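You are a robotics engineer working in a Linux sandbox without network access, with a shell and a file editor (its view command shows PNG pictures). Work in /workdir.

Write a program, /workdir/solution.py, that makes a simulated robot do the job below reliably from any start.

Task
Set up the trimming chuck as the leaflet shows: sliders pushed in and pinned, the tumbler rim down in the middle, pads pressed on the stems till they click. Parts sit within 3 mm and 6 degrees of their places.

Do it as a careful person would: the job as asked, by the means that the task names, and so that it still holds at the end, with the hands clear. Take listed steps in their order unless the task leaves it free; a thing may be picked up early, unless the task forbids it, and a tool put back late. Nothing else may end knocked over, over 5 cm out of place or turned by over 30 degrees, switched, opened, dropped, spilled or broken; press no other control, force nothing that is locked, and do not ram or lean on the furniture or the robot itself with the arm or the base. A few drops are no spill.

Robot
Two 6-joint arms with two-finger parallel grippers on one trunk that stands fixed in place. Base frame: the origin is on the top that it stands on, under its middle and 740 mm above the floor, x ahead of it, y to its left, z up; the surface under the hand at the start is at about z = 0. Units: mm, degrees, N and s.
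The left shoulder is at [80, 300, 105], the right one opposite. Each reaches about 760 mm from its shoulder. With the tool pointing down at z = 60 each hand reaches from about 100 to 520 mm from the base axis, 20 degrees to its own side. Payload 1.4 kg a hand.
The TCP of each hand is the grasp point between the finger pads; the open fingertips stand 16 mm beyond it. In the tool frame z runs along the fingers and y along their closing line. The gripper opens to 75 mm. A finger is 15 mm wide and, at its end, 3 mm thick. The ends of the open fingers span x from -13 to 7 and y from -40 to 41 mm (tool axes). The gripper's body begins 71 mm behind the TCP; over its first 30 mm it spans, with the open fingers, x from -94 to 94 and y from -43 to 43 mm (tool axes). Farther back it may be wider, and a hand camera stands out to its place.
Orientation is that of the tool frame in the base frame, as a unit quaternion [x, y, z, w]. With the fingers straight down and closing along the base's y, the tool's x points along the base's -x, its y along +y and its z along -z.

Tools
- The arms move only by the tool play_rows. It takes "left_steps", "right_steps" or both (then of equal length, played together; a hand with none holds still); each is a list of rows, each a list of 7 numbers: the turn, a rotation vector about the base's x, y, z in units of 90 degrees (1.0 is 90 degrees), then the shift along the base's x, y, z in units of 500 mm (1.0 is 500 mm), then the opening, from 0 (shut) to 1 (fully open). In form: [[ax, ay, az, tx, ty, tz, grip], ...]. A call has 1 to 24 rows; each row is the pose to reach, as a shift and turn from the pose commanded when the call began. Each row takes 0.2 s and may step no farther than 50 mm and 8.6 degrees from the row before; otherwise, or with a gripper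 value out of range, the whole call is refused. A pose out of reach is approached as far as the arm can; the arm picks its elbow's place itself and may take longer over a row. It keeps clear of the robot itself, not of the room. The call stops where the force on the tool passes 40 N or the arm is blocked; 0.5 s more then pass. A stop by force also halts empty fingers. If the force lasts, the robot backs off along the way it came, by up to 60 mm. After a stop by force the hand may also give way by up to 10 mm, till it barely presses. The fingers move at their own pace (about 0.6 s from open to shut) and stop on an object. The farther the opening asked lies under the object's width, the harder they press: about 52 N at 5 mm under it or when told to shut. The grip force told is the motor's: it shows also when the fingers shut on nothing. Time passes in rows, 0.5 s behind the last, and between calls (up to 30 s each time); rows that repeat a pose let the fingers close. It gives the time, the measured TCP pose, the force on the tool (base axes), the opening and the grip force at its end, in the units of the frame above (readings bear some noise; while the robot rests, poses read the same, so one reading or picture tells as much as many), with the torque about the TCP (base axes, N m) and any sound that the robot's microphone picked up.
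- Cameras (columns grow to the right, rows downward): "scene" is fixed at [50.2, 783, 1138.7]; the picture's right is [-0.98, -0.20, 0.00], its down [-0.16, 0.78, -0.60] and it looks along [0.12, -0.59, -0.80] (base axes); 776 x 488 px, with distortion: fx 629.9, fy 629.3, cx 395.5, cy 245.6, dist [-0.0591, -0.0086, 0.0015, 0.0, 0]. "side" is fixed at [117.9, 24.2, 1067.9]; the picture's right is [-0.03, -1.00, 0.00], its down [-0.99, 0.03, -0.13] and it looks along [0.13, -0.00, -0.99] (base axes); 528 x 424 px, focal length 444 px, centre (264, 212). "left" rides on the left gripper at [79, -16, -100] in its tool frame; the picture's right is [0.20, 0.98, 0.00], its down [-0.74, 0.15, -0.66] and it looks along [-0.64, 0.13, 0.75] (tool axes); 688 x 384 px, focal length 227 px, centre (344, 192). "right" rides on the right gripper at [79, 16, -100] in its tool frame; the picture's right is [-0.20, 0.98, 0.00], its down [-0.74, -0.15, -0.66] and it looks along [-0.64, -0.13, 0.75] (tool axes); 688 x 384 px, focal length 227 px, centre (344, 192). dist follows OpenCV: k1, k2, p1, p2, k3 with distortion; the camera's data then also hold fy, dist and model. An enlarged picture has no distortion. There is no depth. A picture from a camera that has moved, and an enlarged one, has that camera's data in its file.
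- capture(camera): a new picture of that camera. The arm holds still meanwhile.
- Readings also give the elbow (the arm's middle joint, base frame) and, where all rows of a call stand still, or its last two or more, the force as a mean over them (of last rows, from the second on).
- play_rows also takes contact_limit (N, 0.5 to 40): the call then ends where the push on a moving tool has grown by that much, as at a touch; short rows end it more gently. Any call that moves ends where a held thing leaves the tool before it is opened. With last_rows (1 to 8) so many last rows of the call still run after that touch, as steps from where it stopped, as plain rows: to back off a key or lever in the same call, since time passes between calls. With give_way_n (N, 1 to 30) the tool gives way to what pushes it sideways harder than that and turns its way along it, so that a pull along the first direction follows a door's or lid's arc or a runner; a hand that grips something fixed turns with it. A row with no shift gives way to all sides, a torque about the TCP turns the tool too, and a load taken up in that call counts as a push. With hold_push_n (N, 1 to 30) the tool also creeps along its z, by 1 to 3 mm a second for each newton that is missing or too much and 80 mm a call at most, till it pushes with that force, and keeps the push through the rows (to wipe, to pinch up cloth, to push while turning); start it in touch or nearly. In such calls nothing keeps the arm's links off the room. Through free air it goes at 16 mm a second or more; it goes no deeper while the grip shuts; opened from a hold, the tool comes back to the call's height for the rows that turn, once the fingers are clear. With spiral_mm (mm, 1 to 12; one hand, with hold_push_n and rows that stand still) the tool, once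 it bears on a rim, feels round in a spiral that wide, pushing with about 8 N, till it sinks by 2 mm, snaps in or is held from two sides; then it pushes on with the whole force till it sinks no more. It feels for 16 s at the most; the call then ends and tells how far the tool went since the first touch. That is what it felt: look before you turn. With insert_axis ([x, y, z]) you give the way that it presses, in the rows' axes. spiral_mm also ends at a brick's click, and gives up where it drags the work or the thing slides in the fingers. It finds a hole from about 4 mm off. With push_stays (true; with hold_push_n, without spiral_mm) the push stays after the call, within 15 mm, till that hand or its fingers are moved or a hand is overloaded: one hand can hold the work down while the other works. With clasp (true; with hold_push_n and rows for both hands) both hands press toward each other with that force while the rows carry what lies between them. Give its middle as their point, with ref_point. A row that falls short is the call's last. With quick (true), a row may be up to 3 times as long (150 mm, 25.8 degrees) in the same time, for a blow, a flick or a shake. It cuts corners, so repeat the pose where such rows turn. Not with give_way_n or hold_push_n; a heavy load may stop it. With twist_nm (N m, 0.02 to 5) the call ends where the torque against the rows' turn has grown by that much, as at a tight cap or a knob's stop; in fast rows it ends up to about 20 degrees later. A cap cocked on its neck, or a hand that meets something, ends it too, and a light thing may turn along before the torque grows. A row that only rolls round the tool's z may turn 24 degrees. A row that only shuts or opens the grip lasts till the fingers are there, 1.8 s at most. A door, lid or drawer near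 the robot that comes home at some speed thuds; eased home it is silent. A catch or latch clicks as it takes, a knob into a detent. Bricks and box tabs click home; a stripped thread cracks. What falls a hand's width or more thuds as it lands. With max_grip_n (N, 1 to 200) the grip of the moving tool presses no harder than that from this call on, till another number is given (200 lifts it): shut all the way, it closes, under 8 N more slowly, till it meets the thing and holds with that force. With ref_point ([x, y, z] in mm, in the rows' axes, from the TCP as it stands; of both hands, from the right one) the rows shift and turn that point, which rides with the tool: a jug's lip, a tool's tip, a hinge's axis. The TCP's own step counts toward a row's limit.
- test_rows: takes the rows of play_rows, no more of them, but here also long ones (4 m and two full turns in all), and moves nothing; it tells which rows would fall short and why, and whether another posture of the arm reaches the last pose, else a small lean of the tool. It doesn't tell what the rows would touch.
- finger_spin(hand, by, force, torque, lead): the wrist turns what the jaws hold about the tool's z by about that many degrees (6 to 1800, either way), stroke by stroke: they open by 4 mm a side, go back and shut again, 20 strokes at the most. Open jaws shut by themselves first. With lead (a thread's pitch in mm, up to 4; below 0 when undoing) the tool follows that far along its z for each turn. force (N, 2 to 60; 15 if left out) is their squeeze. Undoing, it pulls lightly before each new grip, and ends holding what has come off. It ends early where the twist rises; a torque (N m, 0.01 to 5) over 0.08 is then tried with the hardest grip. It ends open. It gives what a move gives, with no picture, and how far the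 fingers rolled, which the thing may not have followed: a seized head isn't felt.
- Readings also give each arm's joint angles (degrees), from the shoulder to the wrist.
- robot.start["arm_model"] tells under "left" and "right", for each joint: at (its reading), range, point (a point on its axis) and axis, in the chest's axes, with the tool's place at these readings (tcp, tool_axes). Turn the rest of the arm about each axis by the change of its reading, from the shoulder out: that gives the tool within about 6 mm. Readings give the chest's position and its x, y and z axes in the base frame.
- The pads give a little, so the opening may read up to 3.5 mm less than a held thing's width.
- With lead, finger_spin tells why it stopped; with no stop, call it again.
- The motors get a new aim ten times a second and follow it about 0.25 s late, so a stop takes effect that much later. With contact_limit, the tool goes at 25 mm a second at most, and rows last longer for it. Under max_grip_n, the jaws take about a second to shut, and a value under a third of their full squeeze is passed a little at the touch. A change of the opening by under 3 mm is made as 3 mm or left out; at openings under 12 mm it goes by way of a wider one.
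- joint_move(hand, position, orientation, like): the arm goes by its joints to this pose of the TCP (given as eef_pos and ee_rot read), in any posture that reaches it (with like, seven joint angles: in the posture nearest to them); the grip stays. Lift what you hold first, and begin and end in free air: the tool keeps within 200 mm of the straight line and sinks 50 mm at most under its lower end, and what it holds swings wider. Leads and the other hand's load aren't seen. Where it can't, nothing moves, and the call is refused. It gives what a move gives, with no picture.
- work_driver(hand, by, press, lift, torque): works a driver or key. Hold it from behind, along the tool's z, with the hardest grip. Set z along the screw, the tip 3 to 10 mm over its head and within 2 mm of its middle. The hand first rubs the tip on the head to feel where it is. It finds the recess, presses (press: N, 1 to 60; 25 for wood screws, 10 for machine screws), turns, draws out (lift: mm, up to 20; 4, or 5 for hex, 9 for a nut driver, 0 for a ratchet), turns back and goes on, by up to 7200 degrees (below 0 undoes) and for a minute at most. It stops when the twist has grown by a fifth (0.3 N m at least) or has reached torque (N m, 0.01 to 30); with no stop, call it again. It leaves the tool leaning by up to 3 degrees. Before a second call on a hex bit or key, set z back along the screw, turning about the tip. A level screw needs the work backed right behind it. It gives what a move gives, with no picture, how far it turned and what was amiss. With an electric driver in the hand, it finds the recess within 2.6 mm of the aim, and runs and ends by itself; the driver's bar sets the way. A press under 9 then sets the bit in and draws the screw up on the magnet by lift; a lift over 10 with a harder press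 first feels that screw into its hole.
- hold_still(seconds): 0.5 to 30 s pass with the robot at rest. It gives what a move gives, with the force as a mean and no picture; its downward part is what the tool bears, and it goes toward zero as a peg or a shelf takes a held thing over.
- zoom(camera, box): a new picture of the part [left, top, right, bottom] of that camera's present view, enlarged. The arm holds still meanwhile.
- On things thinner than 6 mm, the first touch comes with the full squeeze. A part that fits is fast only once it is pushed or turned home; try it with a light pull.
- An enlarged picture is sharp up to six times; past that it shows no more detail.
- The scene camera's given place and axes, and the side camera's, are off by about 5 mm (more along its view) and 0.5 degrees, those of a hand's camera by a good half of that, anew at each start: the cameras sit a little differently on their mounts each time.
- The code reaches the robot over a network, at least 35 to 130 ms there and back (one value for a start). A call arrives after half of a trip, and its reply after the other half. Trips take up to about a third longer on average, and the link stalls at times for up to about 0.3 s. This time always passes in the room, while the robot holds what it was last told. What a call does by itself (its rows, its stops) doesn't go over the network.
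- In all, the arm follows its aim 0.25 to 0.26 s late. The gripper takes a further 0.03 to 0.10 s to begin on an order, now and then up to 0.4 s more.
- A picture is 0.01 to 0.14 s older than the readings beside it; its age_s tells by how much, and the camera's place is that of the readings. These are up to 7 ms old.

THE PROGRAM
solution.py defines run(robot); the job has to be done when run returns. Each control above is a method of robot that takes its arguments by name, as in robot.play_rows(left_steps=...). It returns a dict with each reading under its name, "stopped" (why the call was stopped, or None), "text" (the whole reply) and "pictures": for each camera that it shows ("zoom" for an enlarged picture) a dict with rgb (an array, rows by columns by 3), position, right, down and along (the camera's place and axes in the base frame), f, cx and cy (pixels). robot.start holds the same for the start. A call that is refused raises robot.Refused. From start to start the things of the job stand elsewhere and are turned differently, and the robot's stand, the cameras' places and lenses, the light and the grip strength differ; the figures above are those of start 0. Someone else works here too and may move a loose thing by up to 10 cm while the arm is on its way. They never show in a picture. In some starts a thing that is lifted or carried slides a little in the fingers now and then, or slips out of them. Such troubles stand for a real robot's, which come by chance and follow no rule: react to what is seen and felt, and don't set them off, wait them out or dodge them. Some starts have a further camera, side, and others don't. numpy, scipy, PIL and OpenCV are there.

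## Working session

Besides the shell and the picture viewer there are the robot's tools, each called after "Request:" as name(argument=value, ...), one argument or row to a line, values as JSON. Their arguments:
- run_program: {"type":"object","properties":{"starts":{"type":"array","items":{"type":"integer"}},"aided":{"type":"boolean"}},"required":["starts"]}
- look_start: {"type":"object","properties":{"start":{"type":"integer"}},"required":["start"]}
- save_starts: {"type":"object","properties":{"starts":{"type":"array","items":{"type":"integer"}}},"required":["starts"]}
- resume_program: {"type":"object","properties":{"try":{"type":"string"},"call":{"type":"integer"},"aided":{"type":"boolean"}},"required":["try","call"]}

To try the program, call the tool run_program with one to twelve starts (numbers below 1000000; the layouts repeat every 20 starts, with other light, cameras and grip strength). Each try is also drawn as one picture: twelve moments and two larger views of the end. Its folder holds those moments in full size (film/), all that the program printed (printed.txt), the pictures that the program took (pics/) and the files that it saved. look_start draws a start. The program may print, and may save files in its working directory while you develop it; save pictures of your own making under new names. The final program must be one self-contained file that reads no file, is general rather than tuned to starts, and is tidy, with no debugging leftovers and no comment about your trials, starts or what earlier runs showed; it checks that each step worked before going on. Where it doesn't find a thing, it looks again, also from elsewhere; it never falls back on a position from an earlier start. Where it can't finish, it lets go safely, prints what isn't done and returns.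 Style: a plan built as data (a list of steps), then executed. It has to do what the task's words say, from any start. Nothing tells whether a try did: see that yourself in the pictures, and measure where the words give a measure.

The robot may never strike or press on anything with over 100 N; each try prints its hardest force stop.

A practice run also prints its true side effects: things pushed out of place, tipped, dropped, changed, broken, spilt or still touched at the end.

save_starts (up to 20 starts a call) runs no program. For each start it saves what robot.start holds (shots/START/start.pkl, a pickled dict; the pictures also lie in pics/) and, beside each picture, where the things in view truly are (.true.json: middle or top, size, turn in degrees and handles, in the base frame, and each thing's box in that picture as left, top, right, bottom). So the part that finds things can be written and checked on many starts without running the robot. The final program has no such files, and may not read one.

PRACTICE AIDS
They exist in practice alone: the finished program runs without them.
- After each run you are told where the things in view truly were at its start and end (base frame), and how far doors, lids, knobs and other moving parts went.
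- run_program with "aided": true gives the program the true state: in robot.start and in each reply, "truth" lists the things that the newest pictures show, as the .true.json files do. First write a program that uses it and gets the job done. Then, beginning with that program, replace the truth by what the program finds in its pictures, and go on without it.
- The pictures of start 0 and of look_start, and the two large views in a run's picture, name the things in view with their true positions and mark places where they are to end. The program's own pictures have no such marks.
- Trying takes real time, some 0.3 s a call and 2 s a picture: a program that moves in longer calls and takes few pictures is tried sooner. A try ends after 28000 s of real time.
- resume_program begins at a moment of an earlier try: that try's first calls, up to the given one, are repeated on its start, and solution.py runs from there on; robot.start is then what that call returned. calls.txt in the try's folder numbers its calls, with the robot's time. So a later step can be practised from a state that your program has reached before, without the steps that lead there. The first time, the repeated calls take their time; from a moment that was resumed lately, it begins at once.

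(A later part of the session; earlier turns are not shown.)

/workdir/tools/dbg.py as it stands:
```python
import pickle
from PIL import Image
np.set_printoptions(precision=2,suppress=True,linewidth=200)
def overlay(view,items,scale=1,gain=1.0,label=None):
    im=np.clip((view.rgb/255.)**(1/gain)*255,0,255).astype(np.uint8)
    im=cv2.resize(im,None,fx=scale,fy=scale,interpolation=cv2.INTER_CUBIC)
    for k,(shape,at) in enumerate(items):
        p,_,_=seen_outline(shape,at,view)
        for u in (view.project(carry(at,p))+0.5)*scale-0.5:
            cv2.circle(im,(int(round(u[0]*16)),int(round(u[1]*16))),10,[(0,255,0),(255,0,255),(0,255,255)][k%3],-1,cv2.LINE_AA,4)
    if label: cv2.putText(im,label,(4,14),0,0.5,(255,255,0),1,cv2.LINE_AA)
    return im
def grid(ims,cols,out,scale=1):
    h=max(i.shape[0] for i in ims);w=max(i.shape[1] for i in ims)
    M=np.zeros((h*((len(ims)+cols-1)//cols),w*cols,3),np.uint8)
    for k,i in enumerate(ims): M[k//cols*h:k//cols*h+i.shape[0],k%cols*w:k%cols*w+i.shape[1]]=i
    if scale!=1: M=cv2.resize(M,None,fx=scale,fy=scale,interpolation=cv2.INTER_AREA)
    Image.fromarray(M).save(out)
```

```bash
cd /workdir; cat src/f_arm.py src/k_main.py
```

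```text
# ---------------------------------------------------------------- moving an arm

PARKED = {"left": np.radians([30, -22, 20, -24, 0, 0]), "right": np.radians([-30, -22, 20, -24, 0, 0])}
OUT_OF_REACH = "out of reach"


class Setback(Exception):
    """A move that didn't go as meant; the step that made it may be tried again."""


class Impasse(Setback):
    """A setback that a new try is unlikely to get past."""


def joint_friction(q):
    """How far each joint usually trails its command while it turns."""
    return np.radians([0.3, 0.05, 0.1, 0.45, 0.42, 0.42] + [0, 0.8, 0.6, 0.3, 0, 0] * abs(gravity_levers(q)))


class Arm:
    """One arm: q is what its joints read, meant is where they should be, and aim is their command.

    The joints are soft and stick, so each is commanded past its goal by what it is known to trail."""

    STIFFNESS = np.array([80, 80, 80, 10, 10, 10.0])
    ROCKING = 1.4 * np.array([1, 1, -1, 1, -1, -1])

    def __init__(self, robot, side):
        self.robot, self.side = robot, side
        self.calibration = Calibration(side)
        self.trim = HERE
        self.cast = np.zeros(2)
        self.grip = FULL_OPENING
        self.load = None
        self.mishaps, self.caution = [], 0.0
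        self.sag, self.sense = np.zeros(6), np.zeros(6)
        self.read(robot.start)
        self.aim = self.meant = self.q

    def read(self, reply):
        told = pose(Rotation.from_quat(reply[self.side + "_ee_rot"]).as_matrix(), reply[self.side + "_eef_pos"])
        q = joints_for(self.side, told)
        self.q = q if np.isfinite(q).all() else self.q
        self.opening = reply[self.side + "_opening"]
        if self.load:
            self.load.clicked |= any(sound in str(reply.get("heard")) for sound in ("click", "snap"))
            self.load.slipped |= "left the tool" in str(reply.get("stopped"))
        self.reply = reply

    def tool(self, q=None):
        return self.trim @ self.calibration.links(self.q if q is None else q)[2]

    def camera(self):
        return self.tool() @ self.calibration.mount

    def width(self):
        """The true gap between the fingers."""
        return self.load.width if self.load and not self.load.askew else self.opening

    def still_holds(self):
        return not self.load.slipped and self.opening > self.load.width / 2

    def is_parked(self):
        return abs(self.q - PARKED[self.side]).max() < 0.1

    def joints(self, tool, margin=1.5):
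        """The readings for a tool pose, or None where the arm can't take it."""
        q = self.calibration.joints(inverse(self.trim) @ tool)
        return q if slack(self.side, q) > margin else None

    def line(self, goal, step, whole=True):
        """Readings along a straight move of the tool: the whole of it, or as much as the arm reaches."""
        start = self.tool(self.meant)
        distance, degrees = apart(start, goal)
        count = int(max(distance / step, degrees / 4)) + 1
        path = (self.joints(between(start, goal, (k + 1) / count), 0) for k in range(count))
        path = list(itertools.takewhile(lambda q: q is not None, path))
        if whole and len(path) < count:
            raise Setback(f"the {self.side} arm can't reach")
        return path

    def rebase(self, rise=0.0):
        """Commands the arm to where it stands, so that its command is known again."""
        aim = self.q - np.radians([0, rise, 0, 0, 0, 0])
        told = tool_at(self.side, aim)
        try:
            self.read(self.robot.joint_move(hand=self.side, position=told[:3, 3].tolist(),
                                            orientation=Rotation.from_matrix(told[:3, :3]).as_quat().tolist()))
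        except self.robot.Refused:
            print(f"The {self.side} arm goes on from its last command.")
        self.aim = self.meant = aim

    def rows_between(self, start, end):
        for count in itertools.count(int(abs(end - start).max() / 0.12) + 1):
            rows = np.linspace(start, end, count + 1)
            tools = [tool_at(self.side, row) for row in rows]
            if (np.array([apart(a, b) for a, b in zip(tools, tools[1:])]) < (40, 7)).all():
                return list(rows[1:])

    def send(self, rows, options):
        """Plays some rows of joint angles; gives why they were cut short, or None."""
        start = tool_at(self.side, self.aim)
        steps = [[*turn_vector(p @ inverse(start)) / (math.pi / 2), *(p[:3, 3] - start[:3, 3]) / 500,
                  self.grip / FULL_OPENING] for p in (tool_at(self.side, row) for row in rows)]
        self.read(self.robot.play_rows(**{self.side + "_steps": np.array(steps).tolist()}, **options))
        self.aim = rows[-1]
        self.caution += 4 * ("would meet" in self.reply["text"])
        return self.reply["stopped"] or (OUT_OF_REACH if OUT_OF_REACH in self.reply["text"] else None)

    def play(self, aims, may_fall_short=False, **options):
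        """Commands the joints through these angles. Where they prove out of reach, it goes back the way it came."""
        rows = [self.aim]
        for aim in np.clip(np.reshape(aims, (-1, 6)), *JOINT_RANGE[self.side].T):
            rows += self.rows_between(rows[-1], aim)
        for first in range(1, len(rows), 24):
            reason = self.send(rows[first:first + 24], options)
            if reason:
                self.rebase()
                if may_fall_short and ("blocked" in reason or reason == OUT_OF_REACH):
                    return
                if reason == OUT_OF_REACH:
                    self.mishaps.append(self.tool(rows[-1]))
                    reached = abs(rows[:first + 24] - self.q).sum(1).argmin()
                    self.play(rows[max(reached - 1, 0)::-1], True)
                    self.meant = self.aim
                raise Setback(f"the {self.side} arm was stopped: {reason}")

    def follow(self, path, rest=1, lead=0.0):
        """Moves along joint angles, and waits some rows at their end."""
        aims = []
        for q in path:
            moving = abs(q - self.meant) > math.radians(0.08)
            self.sense = np.where(moving, np.sign(q - self.meant), self.sense)
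            self.meant = np.where(moving, q, self.meant)
            aims.append(q + self.sag + self.lead_for_load(q) + joint_friction(q) * self.sense + lead)
        self.play(aims + aims[-1:] * rest)

    def glide(self, goal, step=10, rest=1):
        self.follow(self.line(goal, step), rest)

    def back_off(self, shift, step=7, rest=1):
        self.follow(self.line(shifted(self.tool(), shift), step, whole=False), rest)

    def approach(self, goal, point, trust):
        """Comes down on a goal with a slight turn about a point, and gives by how much it misses that point.

        All joints slide all the way, so they always end on the same side of their play and friction.
        The miss is made up for from now on, by the share that trust gives."""
        end = self.line(goal, math.inf)[-1]
        axes = self.calibration.links(end)[1]
        twists = [np.radians([pitch, 1.2, roll]) @ axes[3:] for pitch in (0, 1.2, -1.2) for roll in (1.2, -1.2)]
        starts = [q for q in (self.joints(moved(goal, np.r_[twist, 8 * Z], point), 0) for twist in twists) if q is not None]
        start = max(starts, key=lambda q: min(0.016, *abs(end - q) * [1.8, 1, 1, 1, 1, 1]), default=end)
        self.follow([start, start, *np.linspace(start, end, 8)[1:]])
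        self.sag = self.sag + trust * np.clip(end - self.q, -0.012, 0.012)
        print('     approach',carry(self.tool() @ inverse(goal), point) - point,np.degrees(end-start))  #DBG
        return carry(self.tool() @ inverse(goal), point) - point

    def settle(self, goal, point, tolerance):
        """Comes down on a goal again and again till a point that rides with the tool is near enough."""
        for attempt in range(5):
            miss = self.approach(goal, point, 0.45 if attempt < 2 else 0.3)
            if math.hypot(miss[0], miss[1]) < tolerance * (1 + attempt / 5) and abs(miss[2]) < tolerance + 1.5:
                return
        if np.linalg.norm(miss) > 4.5:
            raise Setback(f"the {self.side} arm doesn't get where it should")

    def lead_for(self, force, point, q):
        """How far to command each joint past q so that the tool pushes with a force at a point in its own frame."""
        points, axes, tool = self.calibration.links(q)
        return np.cross(axes, carry(tool, point) - points) @ force / 1000 / self.STIFFNESS

    def lead_for_load(self, q):
        return self.lead_for(self.load.kind.weight * Z, self.load.middle_in_hand(), q) if self.load else 0.0

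    def short_of(self, goal, along):
        return (goal[:3, 3] - self.tool()[:3, 3]) @ unit(along)

    def press(self, goal, point, push, bearing=0.0):
        """Pushes at a point in the tool frame with a force, rocking a little, and keeps to the force's line through a goal."""
        self.meant = self.line(shifted(goal, -self.short_of(goal, push) * unit(push)), math.inf)[-1]
        self.sense = np.zeros(6)
        steady = self.meant + self.sag + self.lead_for_load(self.q) + self.lead_for(push + bearing, point, self.q)
        rise = np.linspace(self.aim, steady, int(abs(steady - self.aim).max() / 0.02) + 2)[1:]
        self.play([*rise, *(steady + sign * self.ROCKING * joint_friction(self.q) for sign in (1, -1, 1, -1, 0.5, 0))], True)
        print('     press %.1f N short %.1f'%(np.linalg.norm(push),self.short_of(goal,push)),self.tool()[:3,3]-goal[:3,3],self.reply[self.side+'_ft_force'],self.reply.get('heard'))  #DBG
        return self.short_of(goal, push)

    def relax(self):
        """Takes the push off the tool where it stands."""
        self.meant, self.sense = self.q, np.zeros(6)
        self.play(list(np.linspace(self.aim, self.q, int(abs(self.aim - self.q).max() / 0.03) + 2)[1:]))

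    def set_grip(self, opening, **options):
        self.grip = float(np.clip(opening, 0, FULL_OPENING))
        self.play([self.aim] * 3, **options)


# ---------------------------------------------------------------- the plan

class Step:
    """A piece of the job: what it is called, how to work at it, and how to tell that it is done."""

    def __init__(self, name, work, is_done, goes=20):
        self.name, self.work, self.is_done, self.goes = name, work, is_done, goes


LEAFLET_ORDER = [(SLIDER, "push slider {} in"), (PIN, "pin slider {}"), (STEM, "set stem {} in its slider"),
                 (TUMBLER, "set the tumbler rim down in the middle"), (PAD, "press pad {} on till it clicks")]


def mounted(kind, count, cell):
    return len(kind.seats) - len(cell.free_seats(kind)) >= count


def make_plan():
    return [
        Step("find the chuck and the parts", Fitter.take_stock, lambda cell: not cell.wary, goes=3),
        *(Step(words.format(count), functools.partial(Fitter.mount, kind=kind), functools.partial(mounted, kind, count))
          for kind, words in LEAFLET_ORDER for count in range(1, len(kind.seats) + 1)),
        Step("check the chuck", Fitter.review, lambda cell: cell.reviewed, goes=4),
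    ]


def hands_empty(cell):
    return not any(arm.load for arm in cell.arms)


def make_ending():
    """Steps that are all tried, however far the job has got."""
    return [
        Step("put down what is held", Fitter.empty_hands, hands_empty, goes=2),
        Step("let go", Fitter.release, hands_empty, goes=2),
        Step("take the hands clear", Fitter.withdraw, lambda cell: all(arm.is_parked() for arm in cell.arms), goes=4),
    ]


def execute(cell, plan):
    """Works at the first step that isn't done, till all are done or one has used up its goes."""
    while True:
        step = next((step for step in plan if not step.is_done(cell)), None)
        if step is None or step.goes == 0:
            return
        step.goes -= 1
        try:
            if cell.upset:
                cell.recover()
                cell.upset = False
            step.work(cell)
        except Exception as trouble:
            if not isinstance(trouble,Setback): import traceback; print(' ',traceback.format_exc()[-700:])  #DBG
            print(f"Trouble with '{step.name}': {trouble}")
            cell.upset = True
            if isinstance(trouble, Impasse):
                step.goes = min(step.goes, 1)
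        if not cell.upset and not cell.wary: checkpoint(cell,str(cell.robot.n))  #DBG


def run(robot):
    cell, plan, ending = Fitter(robot), make_plan(), make_ending()
    cell = restore(robot) or cell  #DBG
    execute(cell, plan)
    for step in ending:
        execute(cell, [step])
    undone = [step.name for step in plan + ending if not step.is_done(cell)]
    print("Not done: " + "; ".join(undone) if undone else "The chuck is set up.")
```

```bash
cd /workdir; cat src/c_shapes.py src/c_xparts.py src/d_cal.py
```

```text
# ---------------------------------------------------------------- the fixture
# Every place below is in the fixture's frame: on the table under the plate's middle, x along a channel.

BOARD_TOP, PLATE_TOP, CHANNEL_FLOOR = 12.0, 28.0, 35.8
CHANNELS = [pose(about(Z, 120 * k)) for k in range(3)]
BOARD_HALF = np.array([139.2, 308.7])


def fixture_shape():
    board = box(BOARD_HALF[0] * np.array([-1, 1]), BOARD_HALF[1] * np.array([-1, 1]), (0, 11.8))
    racks = [box((-33, 103), (252, 278), (12, 27.8)), box((-26, 106), (-191, -159), (12, 25.8))]
    plate = np.vstack([circle(120, 12, 32), circle(120, 27, 32), circle(119, PLATE_TOP, 32)])
    blocks = [board, plate] + racks
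    edges = [edge for edge in box_edges(board) if edge[0][2] > 1] + box_edges(racks[0]) + box_edges(racks[1])
    for radius, z in ((120, 27), (119, PLATE_TOP), (31.9, 39.9), (30.4, 39.9)):
        edges += loop(circle(radius, z, 64))
    lane = [box((32, 116.8), (-21, 21), (PLATE_TOP, CHANNEL_FLOOR))]
    lane_edges = [((116.8, -21, PLATE_TOP), (116.8, 21, PLATE_TOP)), ((116.8, -15.4, 35.8), (116.8, 15.4, 35.8))]
    lane_edges += loop(circle(3.5, CHANNEL_FLOOR, 12) + [74, 0, 0])
    for s in (-1, 1):
        wall = [(15.4 * s, 35.8), (18 * s, 40.4), (21 * s, 40.4), (21 * s, PLATE_TOP)]
        lane += [np.array([(x, y, z) for x in (60, 116.8) for y, z in wall]),
                 box((32, 60), (15.4 * s, 21 * s), (35.8, 40.4)), box((32, 60), (11.8 * s, 21 * s), (40.4, 43.5))]
        lane_edges += [((60 if z > PLATE_TOP else 32, y, z), (116.8, y, z)) for y, z in wall]
        lane_edges += [((116.8, 21 * s, PLATE_TOP), (116.8, 21 * s, 40.4)), ((32, 21 * s, PLATE_TOP), (32, 21 * s, 43.5))]
        lane_edges += loop(np.array([(32, 11.8 * s, 43.5), (60, 11.8 * s, 43.5), (60, 21 * s, 43.5), (32, 21 * s, 43.5)]))
    for channel in CHANNELS:
        blocks += [carry(channel, block) for block in lane]
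        edges += [carry(channel, edge) for edge in lane_edges]
    lines = [edge for radius in (50, 70, 90, 110) for edge in loop(circle(radius, 28.1, 28))]
    return Shape(blocks, edges, lines, spacing=2.9)


def plate_shades():
    """Points on and round the plate, and how light each looks."""
    points = np.vstack([circle(r, PLATE_TOP, count, 7) for r, count in
                        ((15, 6), (46, 24), (64, 36), (82, 48), (98, 48), (111, 48), (127, 48), (135, 48))])
    lanes = [carry(inverse(channel), points) for channel in CHANNELS]
    in_lane = np.any([(lane[:, 0] > 32) & (abs(lane[:, 1]) < 21) for lane in lanes], 0)
    on_board = np.hypot(points[:, 0], points[:, 1]) > 120
    points[:, 2] = np.select([on_board, in_lane], [BOARD_TOP, CHANNEL_FLOOR], PLATE_TOP)
    return points, np.select([on_board, in_lane], [0.2, 0.0], 1.0)


def ground_under(points):
    """The height of the table, the board or the plate."""
    on_board = (abs(points[..., :2]) < BOARD_HALF).all(-1)
    return np.where(np.hypot(points[..., 0], points[..., 1]) < 120, PLATE_TOP, BOARD_TOP * on_board)


FIXTURE = fixture_shape()
PLATE_SHADES = plate_shades()
RING = Shape([box((29.8, 32), (-6.3, 6.3), (PLATE_TOP, 40)) @ about(Z, side).T for side in np.arange(0, 360, 22.5)])
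TABLE = Shape([box((-900, 900), (-1200, 1200), (-40, 0))])
CAMERA_POLE = Shape([np.vstack([circle(54, 0, 12), circle(54, 50, 12), circle(38, 110, 12)]),
                     np.vstack([circle(30, 110, 12), circle(30, 500, 12) - 90 * X])])
ARM_BASE = Shape([np.vstack([box((-38, 38), (-102, 102), (0,)), circle(38, 70, 12)])])


# ---------------------------------------------------------------- the leaflet
# Its origin is the middle of the sheet's foot; the sheet leans back along x.

def on_sheet(across, up):
    return np.stack(np.broadcast_arrays(0.469 * np.asarray(up), 210.0 - across, 0.883 * np.asarray(up) + 1), -1)


DRAWINGS = [(58.5 + 101 * k, 192, 34, 0.5 if k else 0.3) for k in range(4)] + [
    (58.5, 54, 34, 0.6), (159.5, 51, 34, 0.6), (260.5, 68, 34, 0.1), (361.5, 66, 46, 0.0)]


def leaflet_shape():
    sheet = on_sheet(np.array([0, 420, 420, 0]), [0, 0, 297, 297])
    lines = [on_sheet(np.array([8, 412]), up) for up in (8, 138.5, 269)]
    lines += [on_sheet(8 + 101 * k, [8, 269]) for k in range(5)]
    return Shape([np.vstack([sheet, sheet[:2] + [193, 0, 0]])], loop(sheet), lines, spacing=4)


def leaflet_shades():
    """Points on the sheet and on the table before it, and how light each looks."""
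    across, up = (a.ravel() for a in np.meshgrid(np.arange(5, 420, 14.0), np.arange(4, 240, 14.0)))
    shades = np.ones(len(up))
    for x, y, height, shade in DRAWINGS:
        shades[np.hypot((across - x) / 46, (up - y) / height) < 1] = shade
    table = np.array(list(itertools.product((-4, -10), np.arange(-205, 210, 10.0), (0,))))
    return np.vstack([on_sheet(across, up), table]), np.r_[shades, np.full(len(table), 0.5)]


LEAFLET = leaflet_shape()
LEAFLET_SHADES = leaflet_shades()


# ---------------------------------------------------------------- the hand, in its tool frame

FULL_OPENING, FINGERTIP = 75.0, 16.3
FINGER_SECTIONS = [(FINGERTIP, -4.4, 0, 2.7), (-11, -29, 0.8, 7.6), (-40, -58, 2.4, 20), (-54, -95, 3, 28), (-70, -95, 3, 30)]
FINGER = [np.vstack([box((back, 7), (inner, outer), (z,)) for z, back, inner, outer in pair])
          for pair in zip(FINGER_SECTIONS, FINGER_SECTIONS[1:])]
PALM = [box((-95, 8), (-48, 48), (-108, -70)), np.vstack([circle(32, z, 8) - [44, 0, 0] for z in (-108, -150)])]


def on_both_fingers(points, opening):
    points = np.asarray(points, float) + [0, opening / 2, 0]
    return [points, points * [1, -1, 1]]


@functools.lru_cache(None)
def hand_shape(opening):
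    return Shape([block for section in FINGER for block in on_both_fingers(section, opening)] + PALM)


def open_fingers():
    """The outline that a hand's camera sees of its fully open fingers."""
    outline = [(7, 22.97, -48), (7, 7.63, -11.1), (7, 2.72, FINGERTIP), (7, 0, FINGERTIP), (-4.4, 0, FINGERTIP),
               (-19, 0.11, 0), (-39.4, 1.62, -22), (-57.9, 3.0, -40)]
    edges = [edge for finger in on_both_fingers(outline, FULL_OPENING) for edge in zip(finger, finger[1:])]
    return Shape([box((-1, 1), (-1, 1), (200, 201))], edges, spacing=0.75)


OPEN_FINGERS = open_fingers()
FINGER_SKIN = np.vstack([skin(section, 3.5 if k == 0 else 8) for k, section in enumerate(FINGER)])
PALM_SKIN = np.vstack([skin(block, 12) for block in PALM])
CAMERA_SKIN = np.vstack([skin(box((66, 99), (-31, 0), (-124, -90)), 12), np.linspace((-15, 0, -135), (70, -16, -115), 8)])


@functools.lru_cache(None)
def hand_skin(side, opening):
    """Points all over a hand, and the room that each needs round it."""
    camera = CAMERA_SKIN * [1, 1 if side == "left" else -1, 1]
    points = np.vstack(on_both_fingers(FINGER_SKIN, opening) + [PALM_SKIN, camera])
    return points, np.interp(points[:, 2], [-70, -11, FINGERTIP], [7, 2.5, 1])


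# ---------------------------------------------------------------- the parts
# Each part's origin is the middle of its foot, with z up as it sits in the chuck.

def slider_shape():
    def flange(z):
        return np.array([(-27, -13, z), (-24, -15, z), (27, -15, z), (27, 15, z), (-24, 15, z), (-27, 13, z)], float)

    deck, tower = box((-3.2, 27), (-11, 11), (3.8, 7.8)), box((-27, -3.2), (-11, 11), (3.8, 28))
    edges = loop(flange(0)) + loop(flange(3.8))[:5] + list(zip(flange(0), flange(3.8))) + box_edges(tower)
    edges += [edge for edge in box_edges(deck) if edge[1][0] > 0]
    edges += loop(circle(3.8, 7.8, 12) + [PIN_HOLE, 0, 0])
    return Shape([np.vstack([flange(0), flange(3.8)]), deck, tower], edges, spacing=0.94)


def leanings(*tilts, spins=(0,)):
    """Rotations that tip a part by each tilt towards all sides."""
    return [about(Z, side) @ about(Y, tilt) @ about(Z, spin - side) for tilt in tilts for spin in spins
            for side in (range(0, 360, 15 if tilt > 60 else 45) if tilt % 180 else (0,))]


class Hold:
    """One way to take a part: the tool's pose in the part's frame, the width there, and how unwelcome it is.

    In an askew hold the part may turn as the fingers close, so it serves only to put the part down elsewhere."""

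    def __init__(self, tool, width, cost, askew=False):
        self.tool, self.width, self.cost, self.askew = tool, width, cost, askew


def holds_at(point, width, spins=(0,), cost=0.0):
    """Holds that pinch a part at a point, leaning by all angles about the closing line, deep or at the fingertips.

    A part so thin that the fingers would meet the ground may be taken by their very ends."""
    contacts = [((-1, 0, 7.5), 0), ((1, 0, 11.5), 1.5)] + [((3, 0, 13.3), 4)] * (width < 20) + [((4, 0, 14.3), 5)] * (width < 15)
    return [Hold(hand_pose(point, spin, lean) @ pose(None, -np.array(contact)), width, cost + extra + (lean / 30) ** 2)
            for spin in spins for lean in (*range(-170, 181, 10), -135, -55, -45, 45, 55, 135)
            for contact, extra in contacts]


def askew_holds(point, width):
    """Holds that pinch a square post over its corners."""
    return [Hold(hand_pose(point, spin, lean) @ pose(None, (-1, 0, -9.5)), width, 4 + (lean / 30) ** 2, askew=True)
            for spin in range(0, 360, 30) if spin % 90 for lean in range(-40, 41, 10)]


def holds_by_faces(point, width):
    """Holds that pinch a round part along its axis."""
    return [Hold(pose(about(X, side), point) @ pose(TOOL_DOWN, (-1, 0, 4)), width, 3.0) for side in (90, -90)]


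class Kind:
    """What all parts of one sort share.

    tint: how surely a pixel has their colour, from the logarithms of red over green and green over blue.
    rests: the ways in which they may lie.  seats: their places in the chuck.  racked: their places in a rack.
    On the way to a seat they come down from rise, are guided over the last depth, and then slide inward.
    pushes: the forces to try till they are home.  taper: how much wider than at a hold the fingers may find them."""

    def __init__(self, name, shape, weight, tint, rests, holds, seats, rise, depth, pushes,
                 slide=0.0, clicks=False, painted=None, racked=(), round=True, squeeze=200, taper=0.0):
        self.name, self.shape, self.weight, self.taper = name, shape, weight, taper
        self.tint, self.rests, self.seats = tint, rests, seats
        self.rise, self.depth, self.slide, self.pushes, self.clicks = rise, depth, slide, pushes, clicks
        self.painted, self.racked, self.round, self.squeeze = painted or shape, racked, round, squeeze
        self.holes = [(at, RACK_DEPTH) for at in racked] + [(at, depth) for at in seats if racked]
        self.spins = np.array([pose(about(Z, spin)) for spin in (YAWS if round else (0,))])
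        self.skin = np.vstack([skin(block.corners[::1 if len(block.corners) < 20 else 2], 5) for block in shape.blocks])
        self.holds = [hold for hold in holds
                      if shape.gap(carry(hold.tool, np.vstack(on_both_fingers(FINGER_SKIN, hold.width)))).min() > -2.5]

    def way_out(self, seat):
        """The shift that frees a part from a seat."""
        return self.slide * self.seats[seat][:3, 0] if self.slide else self.depth * Z


def in_channels(radius, z):
    return [channel @ pose(None, (radius, 0, z)) for channel in CHANNELS]


STEM_HOLE, PIN_HOLE, SLIDER_HOME, RACK_DEPTH = -18.0, 15.0, 59.0, 14.0
PIN_HEAD = [(9, 15), (9, 31), (7, 33)]
STEM_SHANK, STEM_TIP = [(5, 0), (6, 1), (6, 48)], [(4, 48), (4, 59), (3, 60)]
PAD_PROFILE = [(14.85, 0), (16.85, 2), (16.85, 18), (14.85, 20)]
YAWS = range(0, 360, 15)

SLIDER = Kind("slider", slider_shape(), weight=0.4, round=False,
              tint=lambda u, v: -0.4 - u - v,
              rests=leanings(0, 22, spins=YAWS) + [about(Z, yaw) @ about(axis, tilt) for yaw in YAWS for axis, tilt in
                                                   ((X, 99), (X, -99), (Y, -90), (Y, 146))],
              holds=holds_at((-15, 0, 22.5), 22, (0, 180)) + holds_at((-15.1, 0, 22), 23.8, (90, 270), 0.7)
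              + askew_holds((-15, 0, 21), 32),
              seats=in_channels(SLIDER_HOME, CHANNEL_FLOOR), rise=20, depth=4.6, slide=33, pushes=(8, 8, 10, 12))
PIN = Kind("pin", turned_shape([[(2, 0), (3, 1), (3, 15)], PIN_HEAD], [(3, 1)] + PIN_HEAD),
           weight=0.3, painted=turned_shape([PIN_HEAD], []),
           tint=lambda u, v: np.minimum(u - 0.33, (0.55 * u - v) * 1.5),
           rests=leanings(0, 25, 70, 90, 180), holds=holds_at((0, 0, 28.5), 18),
           racked=[pose(None, (x, 265, 12.8)) for x in (90, 35, -20)],
           seats=in_channels(SLIDER_HOME + PIN_HOLE, 28.8), rise=30, depth=15, pushes=(8, 13, 18))
STEM = Kind("stem", turned_shape([STEM_SHANK, STEM_TIP], STEM_SHANK[1:] + STEM_TIP),
            weight=0.6, tint=None, rests=leanings(0, 90), holds=holds_at((0, 0, 39), 12),
            racked=[pose(None, (x, -175, 11.9)) for x in (90, 40, -10)],
            seats=in_channels(SLIDER_HOME + STEM_HOLE, 43.7), rise=36, depth=20, pushes=(8, 13, 18))
TUMBLER = Kind("tumbler", turned_shape([[(28, 0), (21.2, 83), (19.3, 85)]], [(28, 0), (21.2, 83), (19.3, 85)], 1.5),
               tint=lambda u, v: np.minimum(np.minimum(u - 0.34, v - 0.6 * u), 0.8 - v),
               weight=1.3, squeeze=18, taper=3.0, rests=leanings(0, 16, 95, 180),
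               holds=holds_at((0, 0, 68), 45.5) + holds_at((0, 0, 54), 47.5, cost=0.5),
               seats=[pose(None, (0, 0, PLATE_TOP))], rise=86, depth=36, pushes=(3, 5))
PAD = Kind("pad", turned_shape([PAD_PROFILE], [(4.5, 0)] + PAD_PROFILE),
           weight=0.3, tint=lambda u, v: (v - 1.2 * u - 0.45) / 2,
           rests=leanings(0, 20, 40, 90, 140, 180), holds=holds_at((0, 0, 12.5), 33) + holds_by_faces((0, 0, 10), 20),
           seats=in_channels(SLIDER_HOME + STEM_HOLE, 91.7), rise=30, depth=12, pushes=(14, 20, 26, 32), clicks=True)
KINDS = [SLIDER, PIN, STEM, TUMBLER, PAD]


class Part:
    """One part: where it lies and the views that tell so, or which arm holds it and how."""

    def __init__(self, kind, at, merit, views):
        self.kind, self.at, self.merit, self.views = kind, at, merit, views
        self.holder, self.in_hand, self.width, self.askew = None, None, None, False
        self.seat, self.clicked, self.slipped, self.facing = None, False, False, 0.0

    def place(self):
        return self.holder.tool() @ self.in_hand if self.holder else self.at

    def middle(self):
        return carry(self.place(), self.kind.shape.middle)

    def corners(self):
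        return carry(self.place(), self.kind.shape.corners)

    def doubt(self):
        return 0.0 if self.seat is not None else 1.5 if self.merit > 0.72 else 5.0

    def middle_in_hand(self):
        return carry(self.in_hand, self.kind.shape.middle)

    def skin_in_hand(self):
        return carry(self.in_hand, self.kind.skin)


# ---------------------------------------------------------------- arm calibration

def camera_mount(side):
    s = 1 if side == "left" else -1
    axes = np.array([[0.2029 * s, 0.9792, 0], [-0.7384, 0.153 * s, -0.6568], [-0.6431, 0.1332 * s, 0.7541]]).T
    u, _, vt = np.linalg.svd(axes)
    return pose(u @ vt, [78.6, -16.2 * s, -99.8])


def gravity_levers(q):
    """How hard the hand's weight bears on each joint, as a share of the most it can."""
    upper, fore, hand = np.cumsum(q[..., 1:4], -1).T
    wrist = -150 * np.sin(hand)
    elbow = wrist + FOREARM[0] * np.cos(fore) + FOREARM[2] * np.sin(fore)
    levers = np.zeros_like(q)
    levers[..., 1:4] = np.array([(elbow + UPPER_ARM * np.sin(upper)) / 400, elbow / 300, wrist / 120]).T
    return levers


class Calibration:
    """Where an arm truly is in the fixture's frame at given joint readings, learnt from its camera's views.

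    Unknowns: the six joints' offsets and sags, the tilt and shift of the arm's foot."""

    SPREAD = np.r_[np.radians([4] + [2.5] * 5), np.radians([0.6] * 6), np.radians([0.15, 0.15, 0.01]), 25, 25, 2]
    SCATTER = np.r_[np.radians([0.15] * 3), [0.5] * 3]

    def __init__(self, side):
        self.side = side
        self.mount = camera_mount(side)
        self.restart(np.eye(4))

    def restart(self, base):
        self.first_base = self.base = base
        self.x = np.zeros(len(self.SPREAD))
        self.covariance = np.diag(self.SPREAD ** 2)
        self.sightings = []

    def foot(self):
        return carry(self.base, ARM_FOOT[self.side])

    def links(self, q):
        bent = q + self.x[:6]
        points, axes, tool = links(self.side, bent + self.x[6:12] * gravity_levers(bent))
        return carry(self.base, points), axes @ self.base[:3, :3].T, self.base @ tool

    def joints(self, tool):
        """The readings at which the tool truly has this pose."""
        q = joints_for(self.side, inverse(self.base) @ tool)
        return q - self.x[:6] - self.x[6:12] * gravity_levers(q)

    def camera(self, q):
        """The camera's pose, and how each unknown turns and shifts it."""
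        points, axes, tool = self.links(q)
        camera = tool @ self.mount
        joint = np.r_[axes.T, np.cross(axes, camera[:3, 3] - points).T]
        foot = np.eye(6)
        foot[3:, :3] = np.cross(np.eye(3), camera[:3, 3] - points[0]).T
        return camera, np.c_[joint, joint * gravity_levers(q), foot]

    def doubt(self, q):
        terms = self.camera(q)[1]
        return terms @ self.covariance @ terms.T + np.diag(self.SCATTER ** 2)

    def learn(self, q, camera, information):
        scatter = np.linalg.inv(information + 1e-6 * np.eye(6)) + np.diag(self.SCATTER ** 2)
        self.sightings = [s for s in self.sightings if abs(s[0] - q).max() > 0.05][-59:]
        self.sightings.append((q, camera, np.linalg.inv(scatter)))
        for _ in range(3 if len(self.sightings) < 6 else 1):
            self.solve()

    def solve(self):
        information = np.diag(self.SPREAD ** -2.0)
        pull = -information @ self.x
        for q, camera, weight in self.sightings:
            guess, terms = self.camera(q)
            miss = np.r_[turn_vector(camera @ inverse(guess)), camera[:3, 3] - guess[:3, 3]]
            if len(self.sightings) > 5:
                weight = weight / (1 + miss @ weight @ miss / 30)
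            information += terms.T @ weight @ terms
            pull += terms.T @ weight @ miss
        self.covariance = np.linalg.inv(information)
        self.x = self.x + self.covariance @ pull
        self.base = moved(self.first_base, self.x[12:], carry(self.first_base, ARM_FOOT[self.side]))
```

```bash
cd /workdir; grep -n "" runs/041_start6/out.txt | sed -n 1,140p | cut -c1-200; cat tools/cv.py tools/env.py; cat exp/dbg_head.py
```

```text
1:fingers 0.97 [ 1.64 -0.2  -2.45]
2:fingers 0.98 [-0.44  1.18  1.55]
3:   id slider new [-12. 175.  26.] tilt 0 merit 0.81 views 1
4:   id pin new [-20. 266.  29.] tilt 0 merit 0.77 views 1
5:   id pin new [ 35. 266.  29.] tilt 0 merit 0.75 views 1
6:   id pin new [ 91. 265.  29.] tilt 0 merit 0.42 views 1
7:   id slider new [ 99. 189.  26.] tilt 0 merit 0.82 views 1
8:   id slider new [-173.  163.   14.] tilt 0 merit 0.75 views 1
9:   id tumbler new [-116. -152.   62.] tilt 11 merit 0.69 views 1
10:   id pin new [ 90. 265.  29.] tilt 0 merit 0.85 views 1
11:   id pin known [ 35. 265.  29.] tilt 0 merit 0.77 views 2
12:   id tumbler known [-117. -157.   58.] tilt 9 merit 0.60 views 2
13:   id pad new [-156. -248.   17.] tilt 86 merit 0.58 views 1
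14:   id tumbler known [-118. -164.   54.] tilt 0 merit 0.77 views 3
15:  search [  40. -280.   24.] right 200 ['pad']
16:   id pad new [  91. -318.   16.] tilt 42 merit 0.87 views 1
17:  search [ 75. 280.  24.] left 150 ['pad']
18:  search [-135. -245.   24.] right 118 ['pad']
19:   id pad known [-159. -244.   16.] tilt 90 merit 0.81 views 2
20:  search [-135.  315.   24.] left 99 ['pad']
21:  search [-205.  175.   24.] right 72 ['pad']
22:  search [-240. -315.   24.] left 53 ['pad']
23:   id pad known [-159. -244.   17.] tilt 90 merit 0.80 views 3
24:  search [-135. -175.   24.] left 36 ['pad']
25:  search [ 110. -175.   24.] left 30 ['pad']
26:   id pad known [  90. -317.   19.] tilt 41 merit 0.78 views 2
27:   id pad new [ 151. -292.   18.] tilt 142 merit 0.71 views 1
28:CK 57 look 16 t=108 cpu=27 MB 205
29: take slider [-12.39 174.63  26.04] left to 1 cost 2.4 lean 0
30:   study slider [-12.24 174.11  25.1 ] tilt 0 merit 0.83 first 0.83 
31:   study slider [-12.11 174.12  25.31] tilt 0 merit 0.85 first 0.85 
32:   closed 21.3 55.8 [-1.42  0.   -0.21]
33:   regard 0.62 290 [-0.37  0.11 -0.3 ] [ 0.03 -0.    0.5 ] trim [-0.39 -0.2   0.04]
34: put slider 1 [-29.5  51.1  35.8] tilt 0
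35:     approach [0.83 1.04 0.02] [ 0.45 -1.2   3.11 -3.15 -1.17 -1.66]
36:   regard 0.62 287 [ 0.06 -0.02 -0.16] [-0.03  0.04  0.12] trim [-0.34 -0.14 -0.06]
37:     approach [-0.63 -0.31 -0.3 ] [ 0.45 -1.17  3.08 -3.15 -1.17 -1.66]
38:     approach [-0.22  0.32  0.9 ] [ 0.45 -1.17  3.08 -3.15 -1.17 -1.66]
39:     slid [ 0.31 -0.78 -0.78]
40:     press 5.0 N short -1.4 [ 0.72 -1.26 -1.38] [-0.6, 1.3, 4.2] None
41:     press 8.0 N short -3.7 [-0.88 -4.78  0.83] [-0.7, 2.2, 3.9] None
42:   regard 0.64 257 [0.02 0.06 0.02] [-0.02  0.41  0.05] trim [ 1.21  1.02 -0.22]
43:   held at [-0.87 -0.1  -0.73]
44:   study slider [-28.92  50.51  48.36] tilt 0 merit 0.82 first 0.82 seat 1 True [-0.92 -0.2  -1.44] 0.5
45:CK 86 look 22 t=154 cpu=35 MB 227
46: take slider [ 99.12 189.1   25.8 ] left to 0 cost 2.8 lean 10
47:   study slider [ 99.57 188.58  25.53] tilt 0 merit 0.81 first 0.81 
48:   study slider [ 99.9  188.26  25.07] tilt 0 merit 0.84 first 0.84 
49:   closed 21.2 55.9 [-1.51  0.    0.22]
50:   regard 0.71 132 [-2.65 -0.08 -1.41] [-0.17 10.84  0.15] trim [-0.02  0.74 -0.63]
51:   regard 0.70 131 [0.02 0.01 0.03] [ 0.04 -0.34  0.06] trim [ 0.18  0.85 -0.28]
52: put slider 0 [59.   0.  35.8] tilt 0
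53:     approach [-0.01  1.05  0.65] [ 0.45 -1.41  4.2  -4.12 -1.31 -1.66]
54:   regard 0.69 129 [ 0.07 -0.07 -0.11] [-0.03  0.1  -0.01] trim [-0.94 -1.13 -0.2 ]
55:     approach [ 0.7  -0.23 -0.84] [ 0.45 -1.35  4.13 -4.1  -1.31 -1.65]
56:     approach [1.02 0.4  0.59] [ 0.45 -1.35  4.13 -4.1  -1.31 -1.65]
57:     approach [0.54 0.1  0.1 ] [ 0.45 -1.35  4.13 -4.1  -1.31 -1.65]
58:     slid [-0.08  0.19  0.8 ]
59:     press 5.0 N short 0.8 [-0.99 -0.35  0.78] [-0.3, 0.9, 5.5] None
60:     press 8.0 N short 15.8 [15.81  0.46 -0.54] [5.3, 0.9, 1.2] None
61:   regard 0.76 142 [1.8  0.28 0.32] [  0.06 -10.72  -0.23] trim [1.1  1.05 0.64]
62:   held at [21.83 -0.01  4.4 ]
63:     press 8.0 N short 18.0 [17.96  1.76 -0.66] [6.5, 1.4, 2.9] None
64:   regard 0.73 121 [ 0.18 -0.02 -0.18] [-0.02 -0.01  0.01] trim [-0.6  -0.61 -0.31]
65:   held at [21.62  0.21  4.88]
66:     press 10.0 N short 16.7 [16.73  1.54 -0.84] [7.1, 1.8, -0.8] None
67:   regard 0.70 134 [-0.1   0.02  0.1 ] [0.02 0.   0.  ] trim [0.56 0.59 0.25]
68:   held at [21.79  0.58  5.26]
69:     press 12.0 N short 16.6 [16.62  2.45 -0.97] [8.6, 1.3, 0.5] None
70:   regard 0.72 139 [-0.04  0.01  0.06] [ 0.05 -0.03  0.01] trim [ 0.31 -0.69 -0.18]
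71:   held at [21.95  0.9   5.67]
72:Trouble with 'push slider 2 in': the slider didn't go in
73:   regard 0.50 78 [-4.37 -0.11  1.86] [  0.23 -10.41  -0.28] trim [0. 0. 0.]
74:   id slider new [ 5. -1. 42.] tilt 0 merit 0.42 views 1
75:   regard 0.74 178 [ 3.48 -0.15  1.2 ] [ -0.42 -11.85  -0.57] trim [0. 0. 0.]
76:   id slider new [21.  2. 55.] tilt 19 merit 0.68 views 1
77:   cannot bring 2 1 1.3857882755926871
78:   regard 0.81 204 [-0.34  0.02  0.52] [-0.15 -0.02 -0.04] trim [0. 0. 0.]
79:   id slider known [19. -1. 49.] tilt 0 merit 0.81 views 2
80: put slider None [-95. 215.  12.] tilt 0
81:     press 1.5 N short -0.7 [ 1.51  0.33 -0.75] [-0.2, 0.2, -0.8] None
82:   study slider [-93.7  216.49  25.17] tilt 0 merit 0.83 first 0.83 
83:CK 154 look 35 t=267 cpu=53 MB 241
84: take slider [18.7  -0.55 48.77] right to 0 cost 4.1 lean 20
85:   id slider known [18.  0. 49.] tilt 0 merit 0.68 views 3
86:   id slider known [16. -0. 50.] tilt 0 merit 0.65 views 3
87:   study slider [16.01 -0.49 49.55] tilt 0 merit 0.65 first 0.64 
88:   id slider known [17. -0. 49.] tilt 1 merit 0.62 views 3
89:   id slider known [19.  0. 47.] tilt 0 merit 0.62 views 3
90:   study slider [18.58  0.13 47.05] tilt 0 merit 0.62 first 0.66 
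91:     approach [-1.35  1.04  0.86] [ 0.38 -1.43  4.33 -4.06 -1.29 -1.58]
92:     approach [-0.1  -0.07  0.23] [ 0.38 -1.43  4.33 -4.06 -1.29 -1.58]
93:   closed 21.3 55.9 [-0.04  0.    0.25]
94:   regard 0.65 148 [ 0.09 -0.34  0.69] [-0.64 -8.32  0.  ] trim [0. 0. 0.]
95:   cannot bring 1 1 3.815160945212566
96:   cannot bring 2 2 3.815160945212566
97:   regard 0.47 122 [0.21 0.25 0.79] [-0.01 -1.85  0.2 ] trim [0. 0. 0.]
98: put slider None [-76.   0.  28.] tilt 0
99:     press 1.5 N short 11.0 [-3.8   1.68 10.96] [-0.6, 0.8, 1.3] None
100:   id slider known [-75.  11.  44.] tilt 0 merit 0.72 views 1
101:   study slider [-74.85  10.92  43.93] tilt 0 merit 0.72 first 0.35 
102:CK 180 look 40 t=321 cpu=74 MB 251
103: take slider [-74.85  10.92  43.93] left to 2 cost 3.3 lean 0
104:   id slider known [-79.   3.  43.] tilt 0 merit 0.59 views 2
105:   id slider known [-79.   4.  45.] tilt 0 merit 0.65 views 3
106:   study slider [-79.22   3.93  44.52] tilt 0 merit 0.65 first 0.42 
107:CK 185 look 41 t=334 cpu=81 MB 251
108:   id slider known [-79.   9.  51.] tilt 20 merit 0.58 views 3
109:   id slider known [-78.   6.  48.] tilt 13 merit 0.68 views 3
110:   study slider [-78.12   6.11  47.59] tilt 13 merit 0.68 first 0.57 
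111:   id tumbler known [-118. -164.   55.] tilt 0 merit 0.70 views 3
112: take slider [-78.12   6.11  47.59] left to 2 cost 3.5 lean 10
113:   id slider known [-81.   2.  39.] tilt 149 merit 0.58 views 3
114:   id slider known [-79.   9.  51.] tilt 21 merit 0.60 views 3
115:   study slider [-77.86   6.44  49.96] tilt 16 merit 0.74 first 0.74 
116:   id slider known [-78.   7.  50.] tilt 16 merit 0.62 views 2
117:   id slider known [-82.   2.  38.] tilt 156 merit 0.64 views 3
118:   study slider [-81.59   1.5   38.27] tilt 156 merit 0.64 first 0.58 
119:CK 196 look 44 t=375 cpu=107 MB 251
120:   id slider known [-79.   6.  50.] tilt 15 merit 0.58 views 3
121:   id slider known [-78.   4.  45.] tilt 0 merit 0.62 views 3
122:   study slider [-78.24   4.47  44.9 ] tilt 0 merit 0.62 first 0.46 
123: take slider [-78.24   4.47  44.9 ] left to 2 cost 3.3 lean 0
124:   id slider known [-79.   5.  45.] tilt 0 merit 0.57 views 3
125:   id slider known [-79.   8.  49.] tilt 16 merit 0.62 views 3
126:   study slider [-79.48   8.14  49.46] tilt 16 merit 0.62 first 0.53 
127:CK 202 look 46 t=389 cpu=130 MB 251
128:   id slider known [-79.   8.  49.] tilt 17 merit 0.61 views 3
129:   id slider known [-79.   8.  49.] tilt 17 merit 0.62 views 3
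130:   study slider [-79.37   8.17  49.33] tilt 17 merit 0.62 first 0.63 
131:   id tumbler known [-118. -164.   55.] tilt 0 merit 0.71 views 3
132: take slider [-79.37   8.17  49.33] left to 2 cost 3.5 lean 10
133:   id slider known [-79.   8.  49.] tilt 19 merit 0.55 views 3
134:   id slider known [-79.  11.  54.] tilt 26 merit 0.75 views 1
135:   study slider [-78.54  10.62  54.29] tilt 26 merit 0.75 first 0.63 
136:   id slider known [-82.   4.  40.] tilt 148 merit 0.62 views 2
137:   id slider known [-82.   5.  40.] tilt 148 merit 0.64 views 3
138:   study slider [-81.99   4.51  39.58] tilt 148 merit 0.64 first 0.54 
139:CK 213 look 49 t=443 cpu=164 MB 251
140:   id slider known [-82.   5.  40.] tilt 148 merit 0.64 views 3
# cv.py RUN "first:last"(call numbers) [w|p|f] [step] : close views with fitted outlines; w = wide
exec(open('tools/env.py').read())
a,b=map(int,sys.argv[2].split(':')[:2]); st=int((sys.argv[2].split(':')+['1'])[2])
lg=[l for l in load(sys.argv[1],a,b) if 'views' in l][::st][:9]; K={k.name:k for k in KINDS}
wide='w' in sys.argv[3:]; plain='p' in sys.argv[3:]; ims=[]
for i,l in enumerate(lg):
    v=l['views'][0 if wide else -1]
    items=[(K[n].shape,at) for n,at in l.get('fitted',[])]+([(K[n].shape,at) for n,at,*_ in l['parts']] if wide else [])
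    if 'f' in sys.argv[3:]: items.append((FIXTURE,HERE))
    im=overlay(v,[] if plain else items,label='#%d %s reg %.2f'%(l['n'],l['side'][0],l['fit']['support']),gain=1.3)
    ims.append(cv2.resize(im,(688,384),interpolation=cv2.INTER_AREA))
print([l['n'] for l in lg]); grid(ims,3 if len(ims)>4 else 2,'v/a.png',.7 if len(ims)>4 else 1)
import glob,time,json,sys,os
LOG=[]
for f in sorted(glob.glob('/workdir/src/*.py')): exec(compile(open(f).read(),f,'exec'))
exec(open('/workdir/tools/dbg.py').read())
def rd(r,s): return pose(Rotation.from_quat(r[s+'_ee_rot']).as_matrix(),r[s+'_eef_pos'])
def mkview(d):
    v=View.__new__(View); v.rgb=cv2.imdecode(d['jpg'],1); v.f,v.cx,v.cy,v.camera=d['f'],d['cx'],d['cy'],d['camera']
    v.height,v.width=v.rgb.shape[:2]; v.screens=[]; v.valid=True; v.layers={}; v.cast=d.get('cast',np.zeros(2)); return v
def load(run,a=0,b=1e9):
    f=open(glob.glob(f'/workdir/runs/{run}*/log.pkl')[0],'rb'); lg=[]
    try:
        while 1: x=pickle.load(f); lg+=x if isinstance(x,list) else [x]
    except (EOFError,pickle.UnpicklingError): pass
    lg=[l for l in lg if a<=l.get('n',a)<=b]
    for l in lg:
        if 'views' in l:
            l['views']=[mkview(d) for d in l['views']]
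            if 'tool' in l:
                for v in l['views']: v.screens=[(hand_shape(round(l.get('width',75))),l['tool'],1.0)]
    return lg
def loadck(path):
    import types; m=types.ModuleType('<run_path>'); m.__dict__.update(globals()); sys.modules['<run_path>']=m
    class FR: n=0
    class Up(pickle.Unpickler):
        def persistent_load(s,p):
            if p=='robot': return FR()
            if p in('layers','reply'): return {}
            k=[k for k in KINDS if k.name==p[1:]][0]; return k if p[0]=='K' else k.shape
    return Up(open(glob.glob('/workdir/runs/%s*/ck_%s.pkl'%path)[0],'rb')).load()
import pickle,time,sys,os
np.set_printoptions(precision=2,suppress=True,linewidth=200)
class Log:
    last=None
    def flush(s):
        if s.last is None: return
        l=dict(s.last); s.last=None
        l['views']=[dict(jpg=cv2.imencode('.jpg',v.rgb,[cv2.IMWRITE_JPEG_QUALITY,97,cv2.IMWRITE_JPEG_SAMPLING_FACTOR,cv2.IMWRITE_JPEG_SAMPLING_FACTOR_444])[1],f=v.f,cx=v.cx,cy=v.cy,camera=v.camera,cast=v.cast) for v in l['views']]
        l['fit']=vars(l['fit']); l['reply']={k:v for k,v in l['reply'].items() if k!='pictures'}
        with open('log.pkl','ab') as f: pickle.dump(l,f)
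    def append(s,l): s.flush(); s.last=l; s.count=getattr(s,'count',0)+1
    def __getitem__(s,i): return s.last
LOG=Log()
CALLS=[]
class Spy:
    def __init__(s,r): s.r=r; s.start=r.start; s.Refused=r.Refused; s.n=0
    def __getattr__(s,name):
        f=getattr(s.r,name)
        def g(**k):
            s.n+=1
            r=f(**k); CALLS.append((s.n,name,{a:b for a,b in k.items() if 'steps' not in a},{a:b for a,b in r.items() if a!='pictures'})); return r
        return g
def dump_log():
    LOG.flush(); pickle.dump(CALLS,open('calls.pkl','wb'))
class Pk(pickle.Pickler):
    def persistent_id(s,o):
        if isinstance(o,Spy): return 'robot'
        if isinstance(o,Kind): return 'K'+o.name
        if isinstance(o,Shape):
            for k in KINDS:
                if o is k.shape: return 'S'+k.name
        if isinstance(o,dict) and ('smooth' in o or 'shades' in o): return 'layers'
        if isinstance(o,dict) and 'time_s' in o: return 'reply'
    def reducer_override(s,o):
        if type(o).__module__=='<run_path>' and not isinstance(o,type): return (dict,(),) if False else NotImplemented
        return NotImplemented
def checkpoint(cell,name):
    import types; m=types.ModuleType('<run_path>'); m.__dict__.update(globals()); sys.modules[Cell.__module__]=m
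def restore(robot):
    f='/workdir/resume.txt'
    if robot.start['time_s']<1: return None
    import types; m=types.ModuleType('<run_path>'); m.__dict__.update(globals()); sys.modules[Cell.__module__]=m
    class Up(pickle.Unpickler):
        def persistent_load(s,p):
            if p=='robot': return robot
            if p=='layers': return {}
            if p=='reply': return robot.start
            k=[k for k in KINDS if k.name==p[1:]][0]; return k if p[0]=='K' else k.shape
    path,n=open(f).read().split(); robot.n=int(n)
    c=Up(open('/workdir/'+path,'rb')).load()
    if not hasattr(c,'pressed'): c.pressed={(p.kind,p.seat) for p in c.parts if p.seat is not None}
    return c
_out=None
def print(*a,**k):
    global _out
    import builtins
    if _out is None: _out=open('out.txt','w')
    builtins.print(*a,**k,file=_out,flush=True)
    if a and isinstance(a[0],str) and not a[0].startswith((' ','CK','fing')): builtins.print(*a,**k)
```

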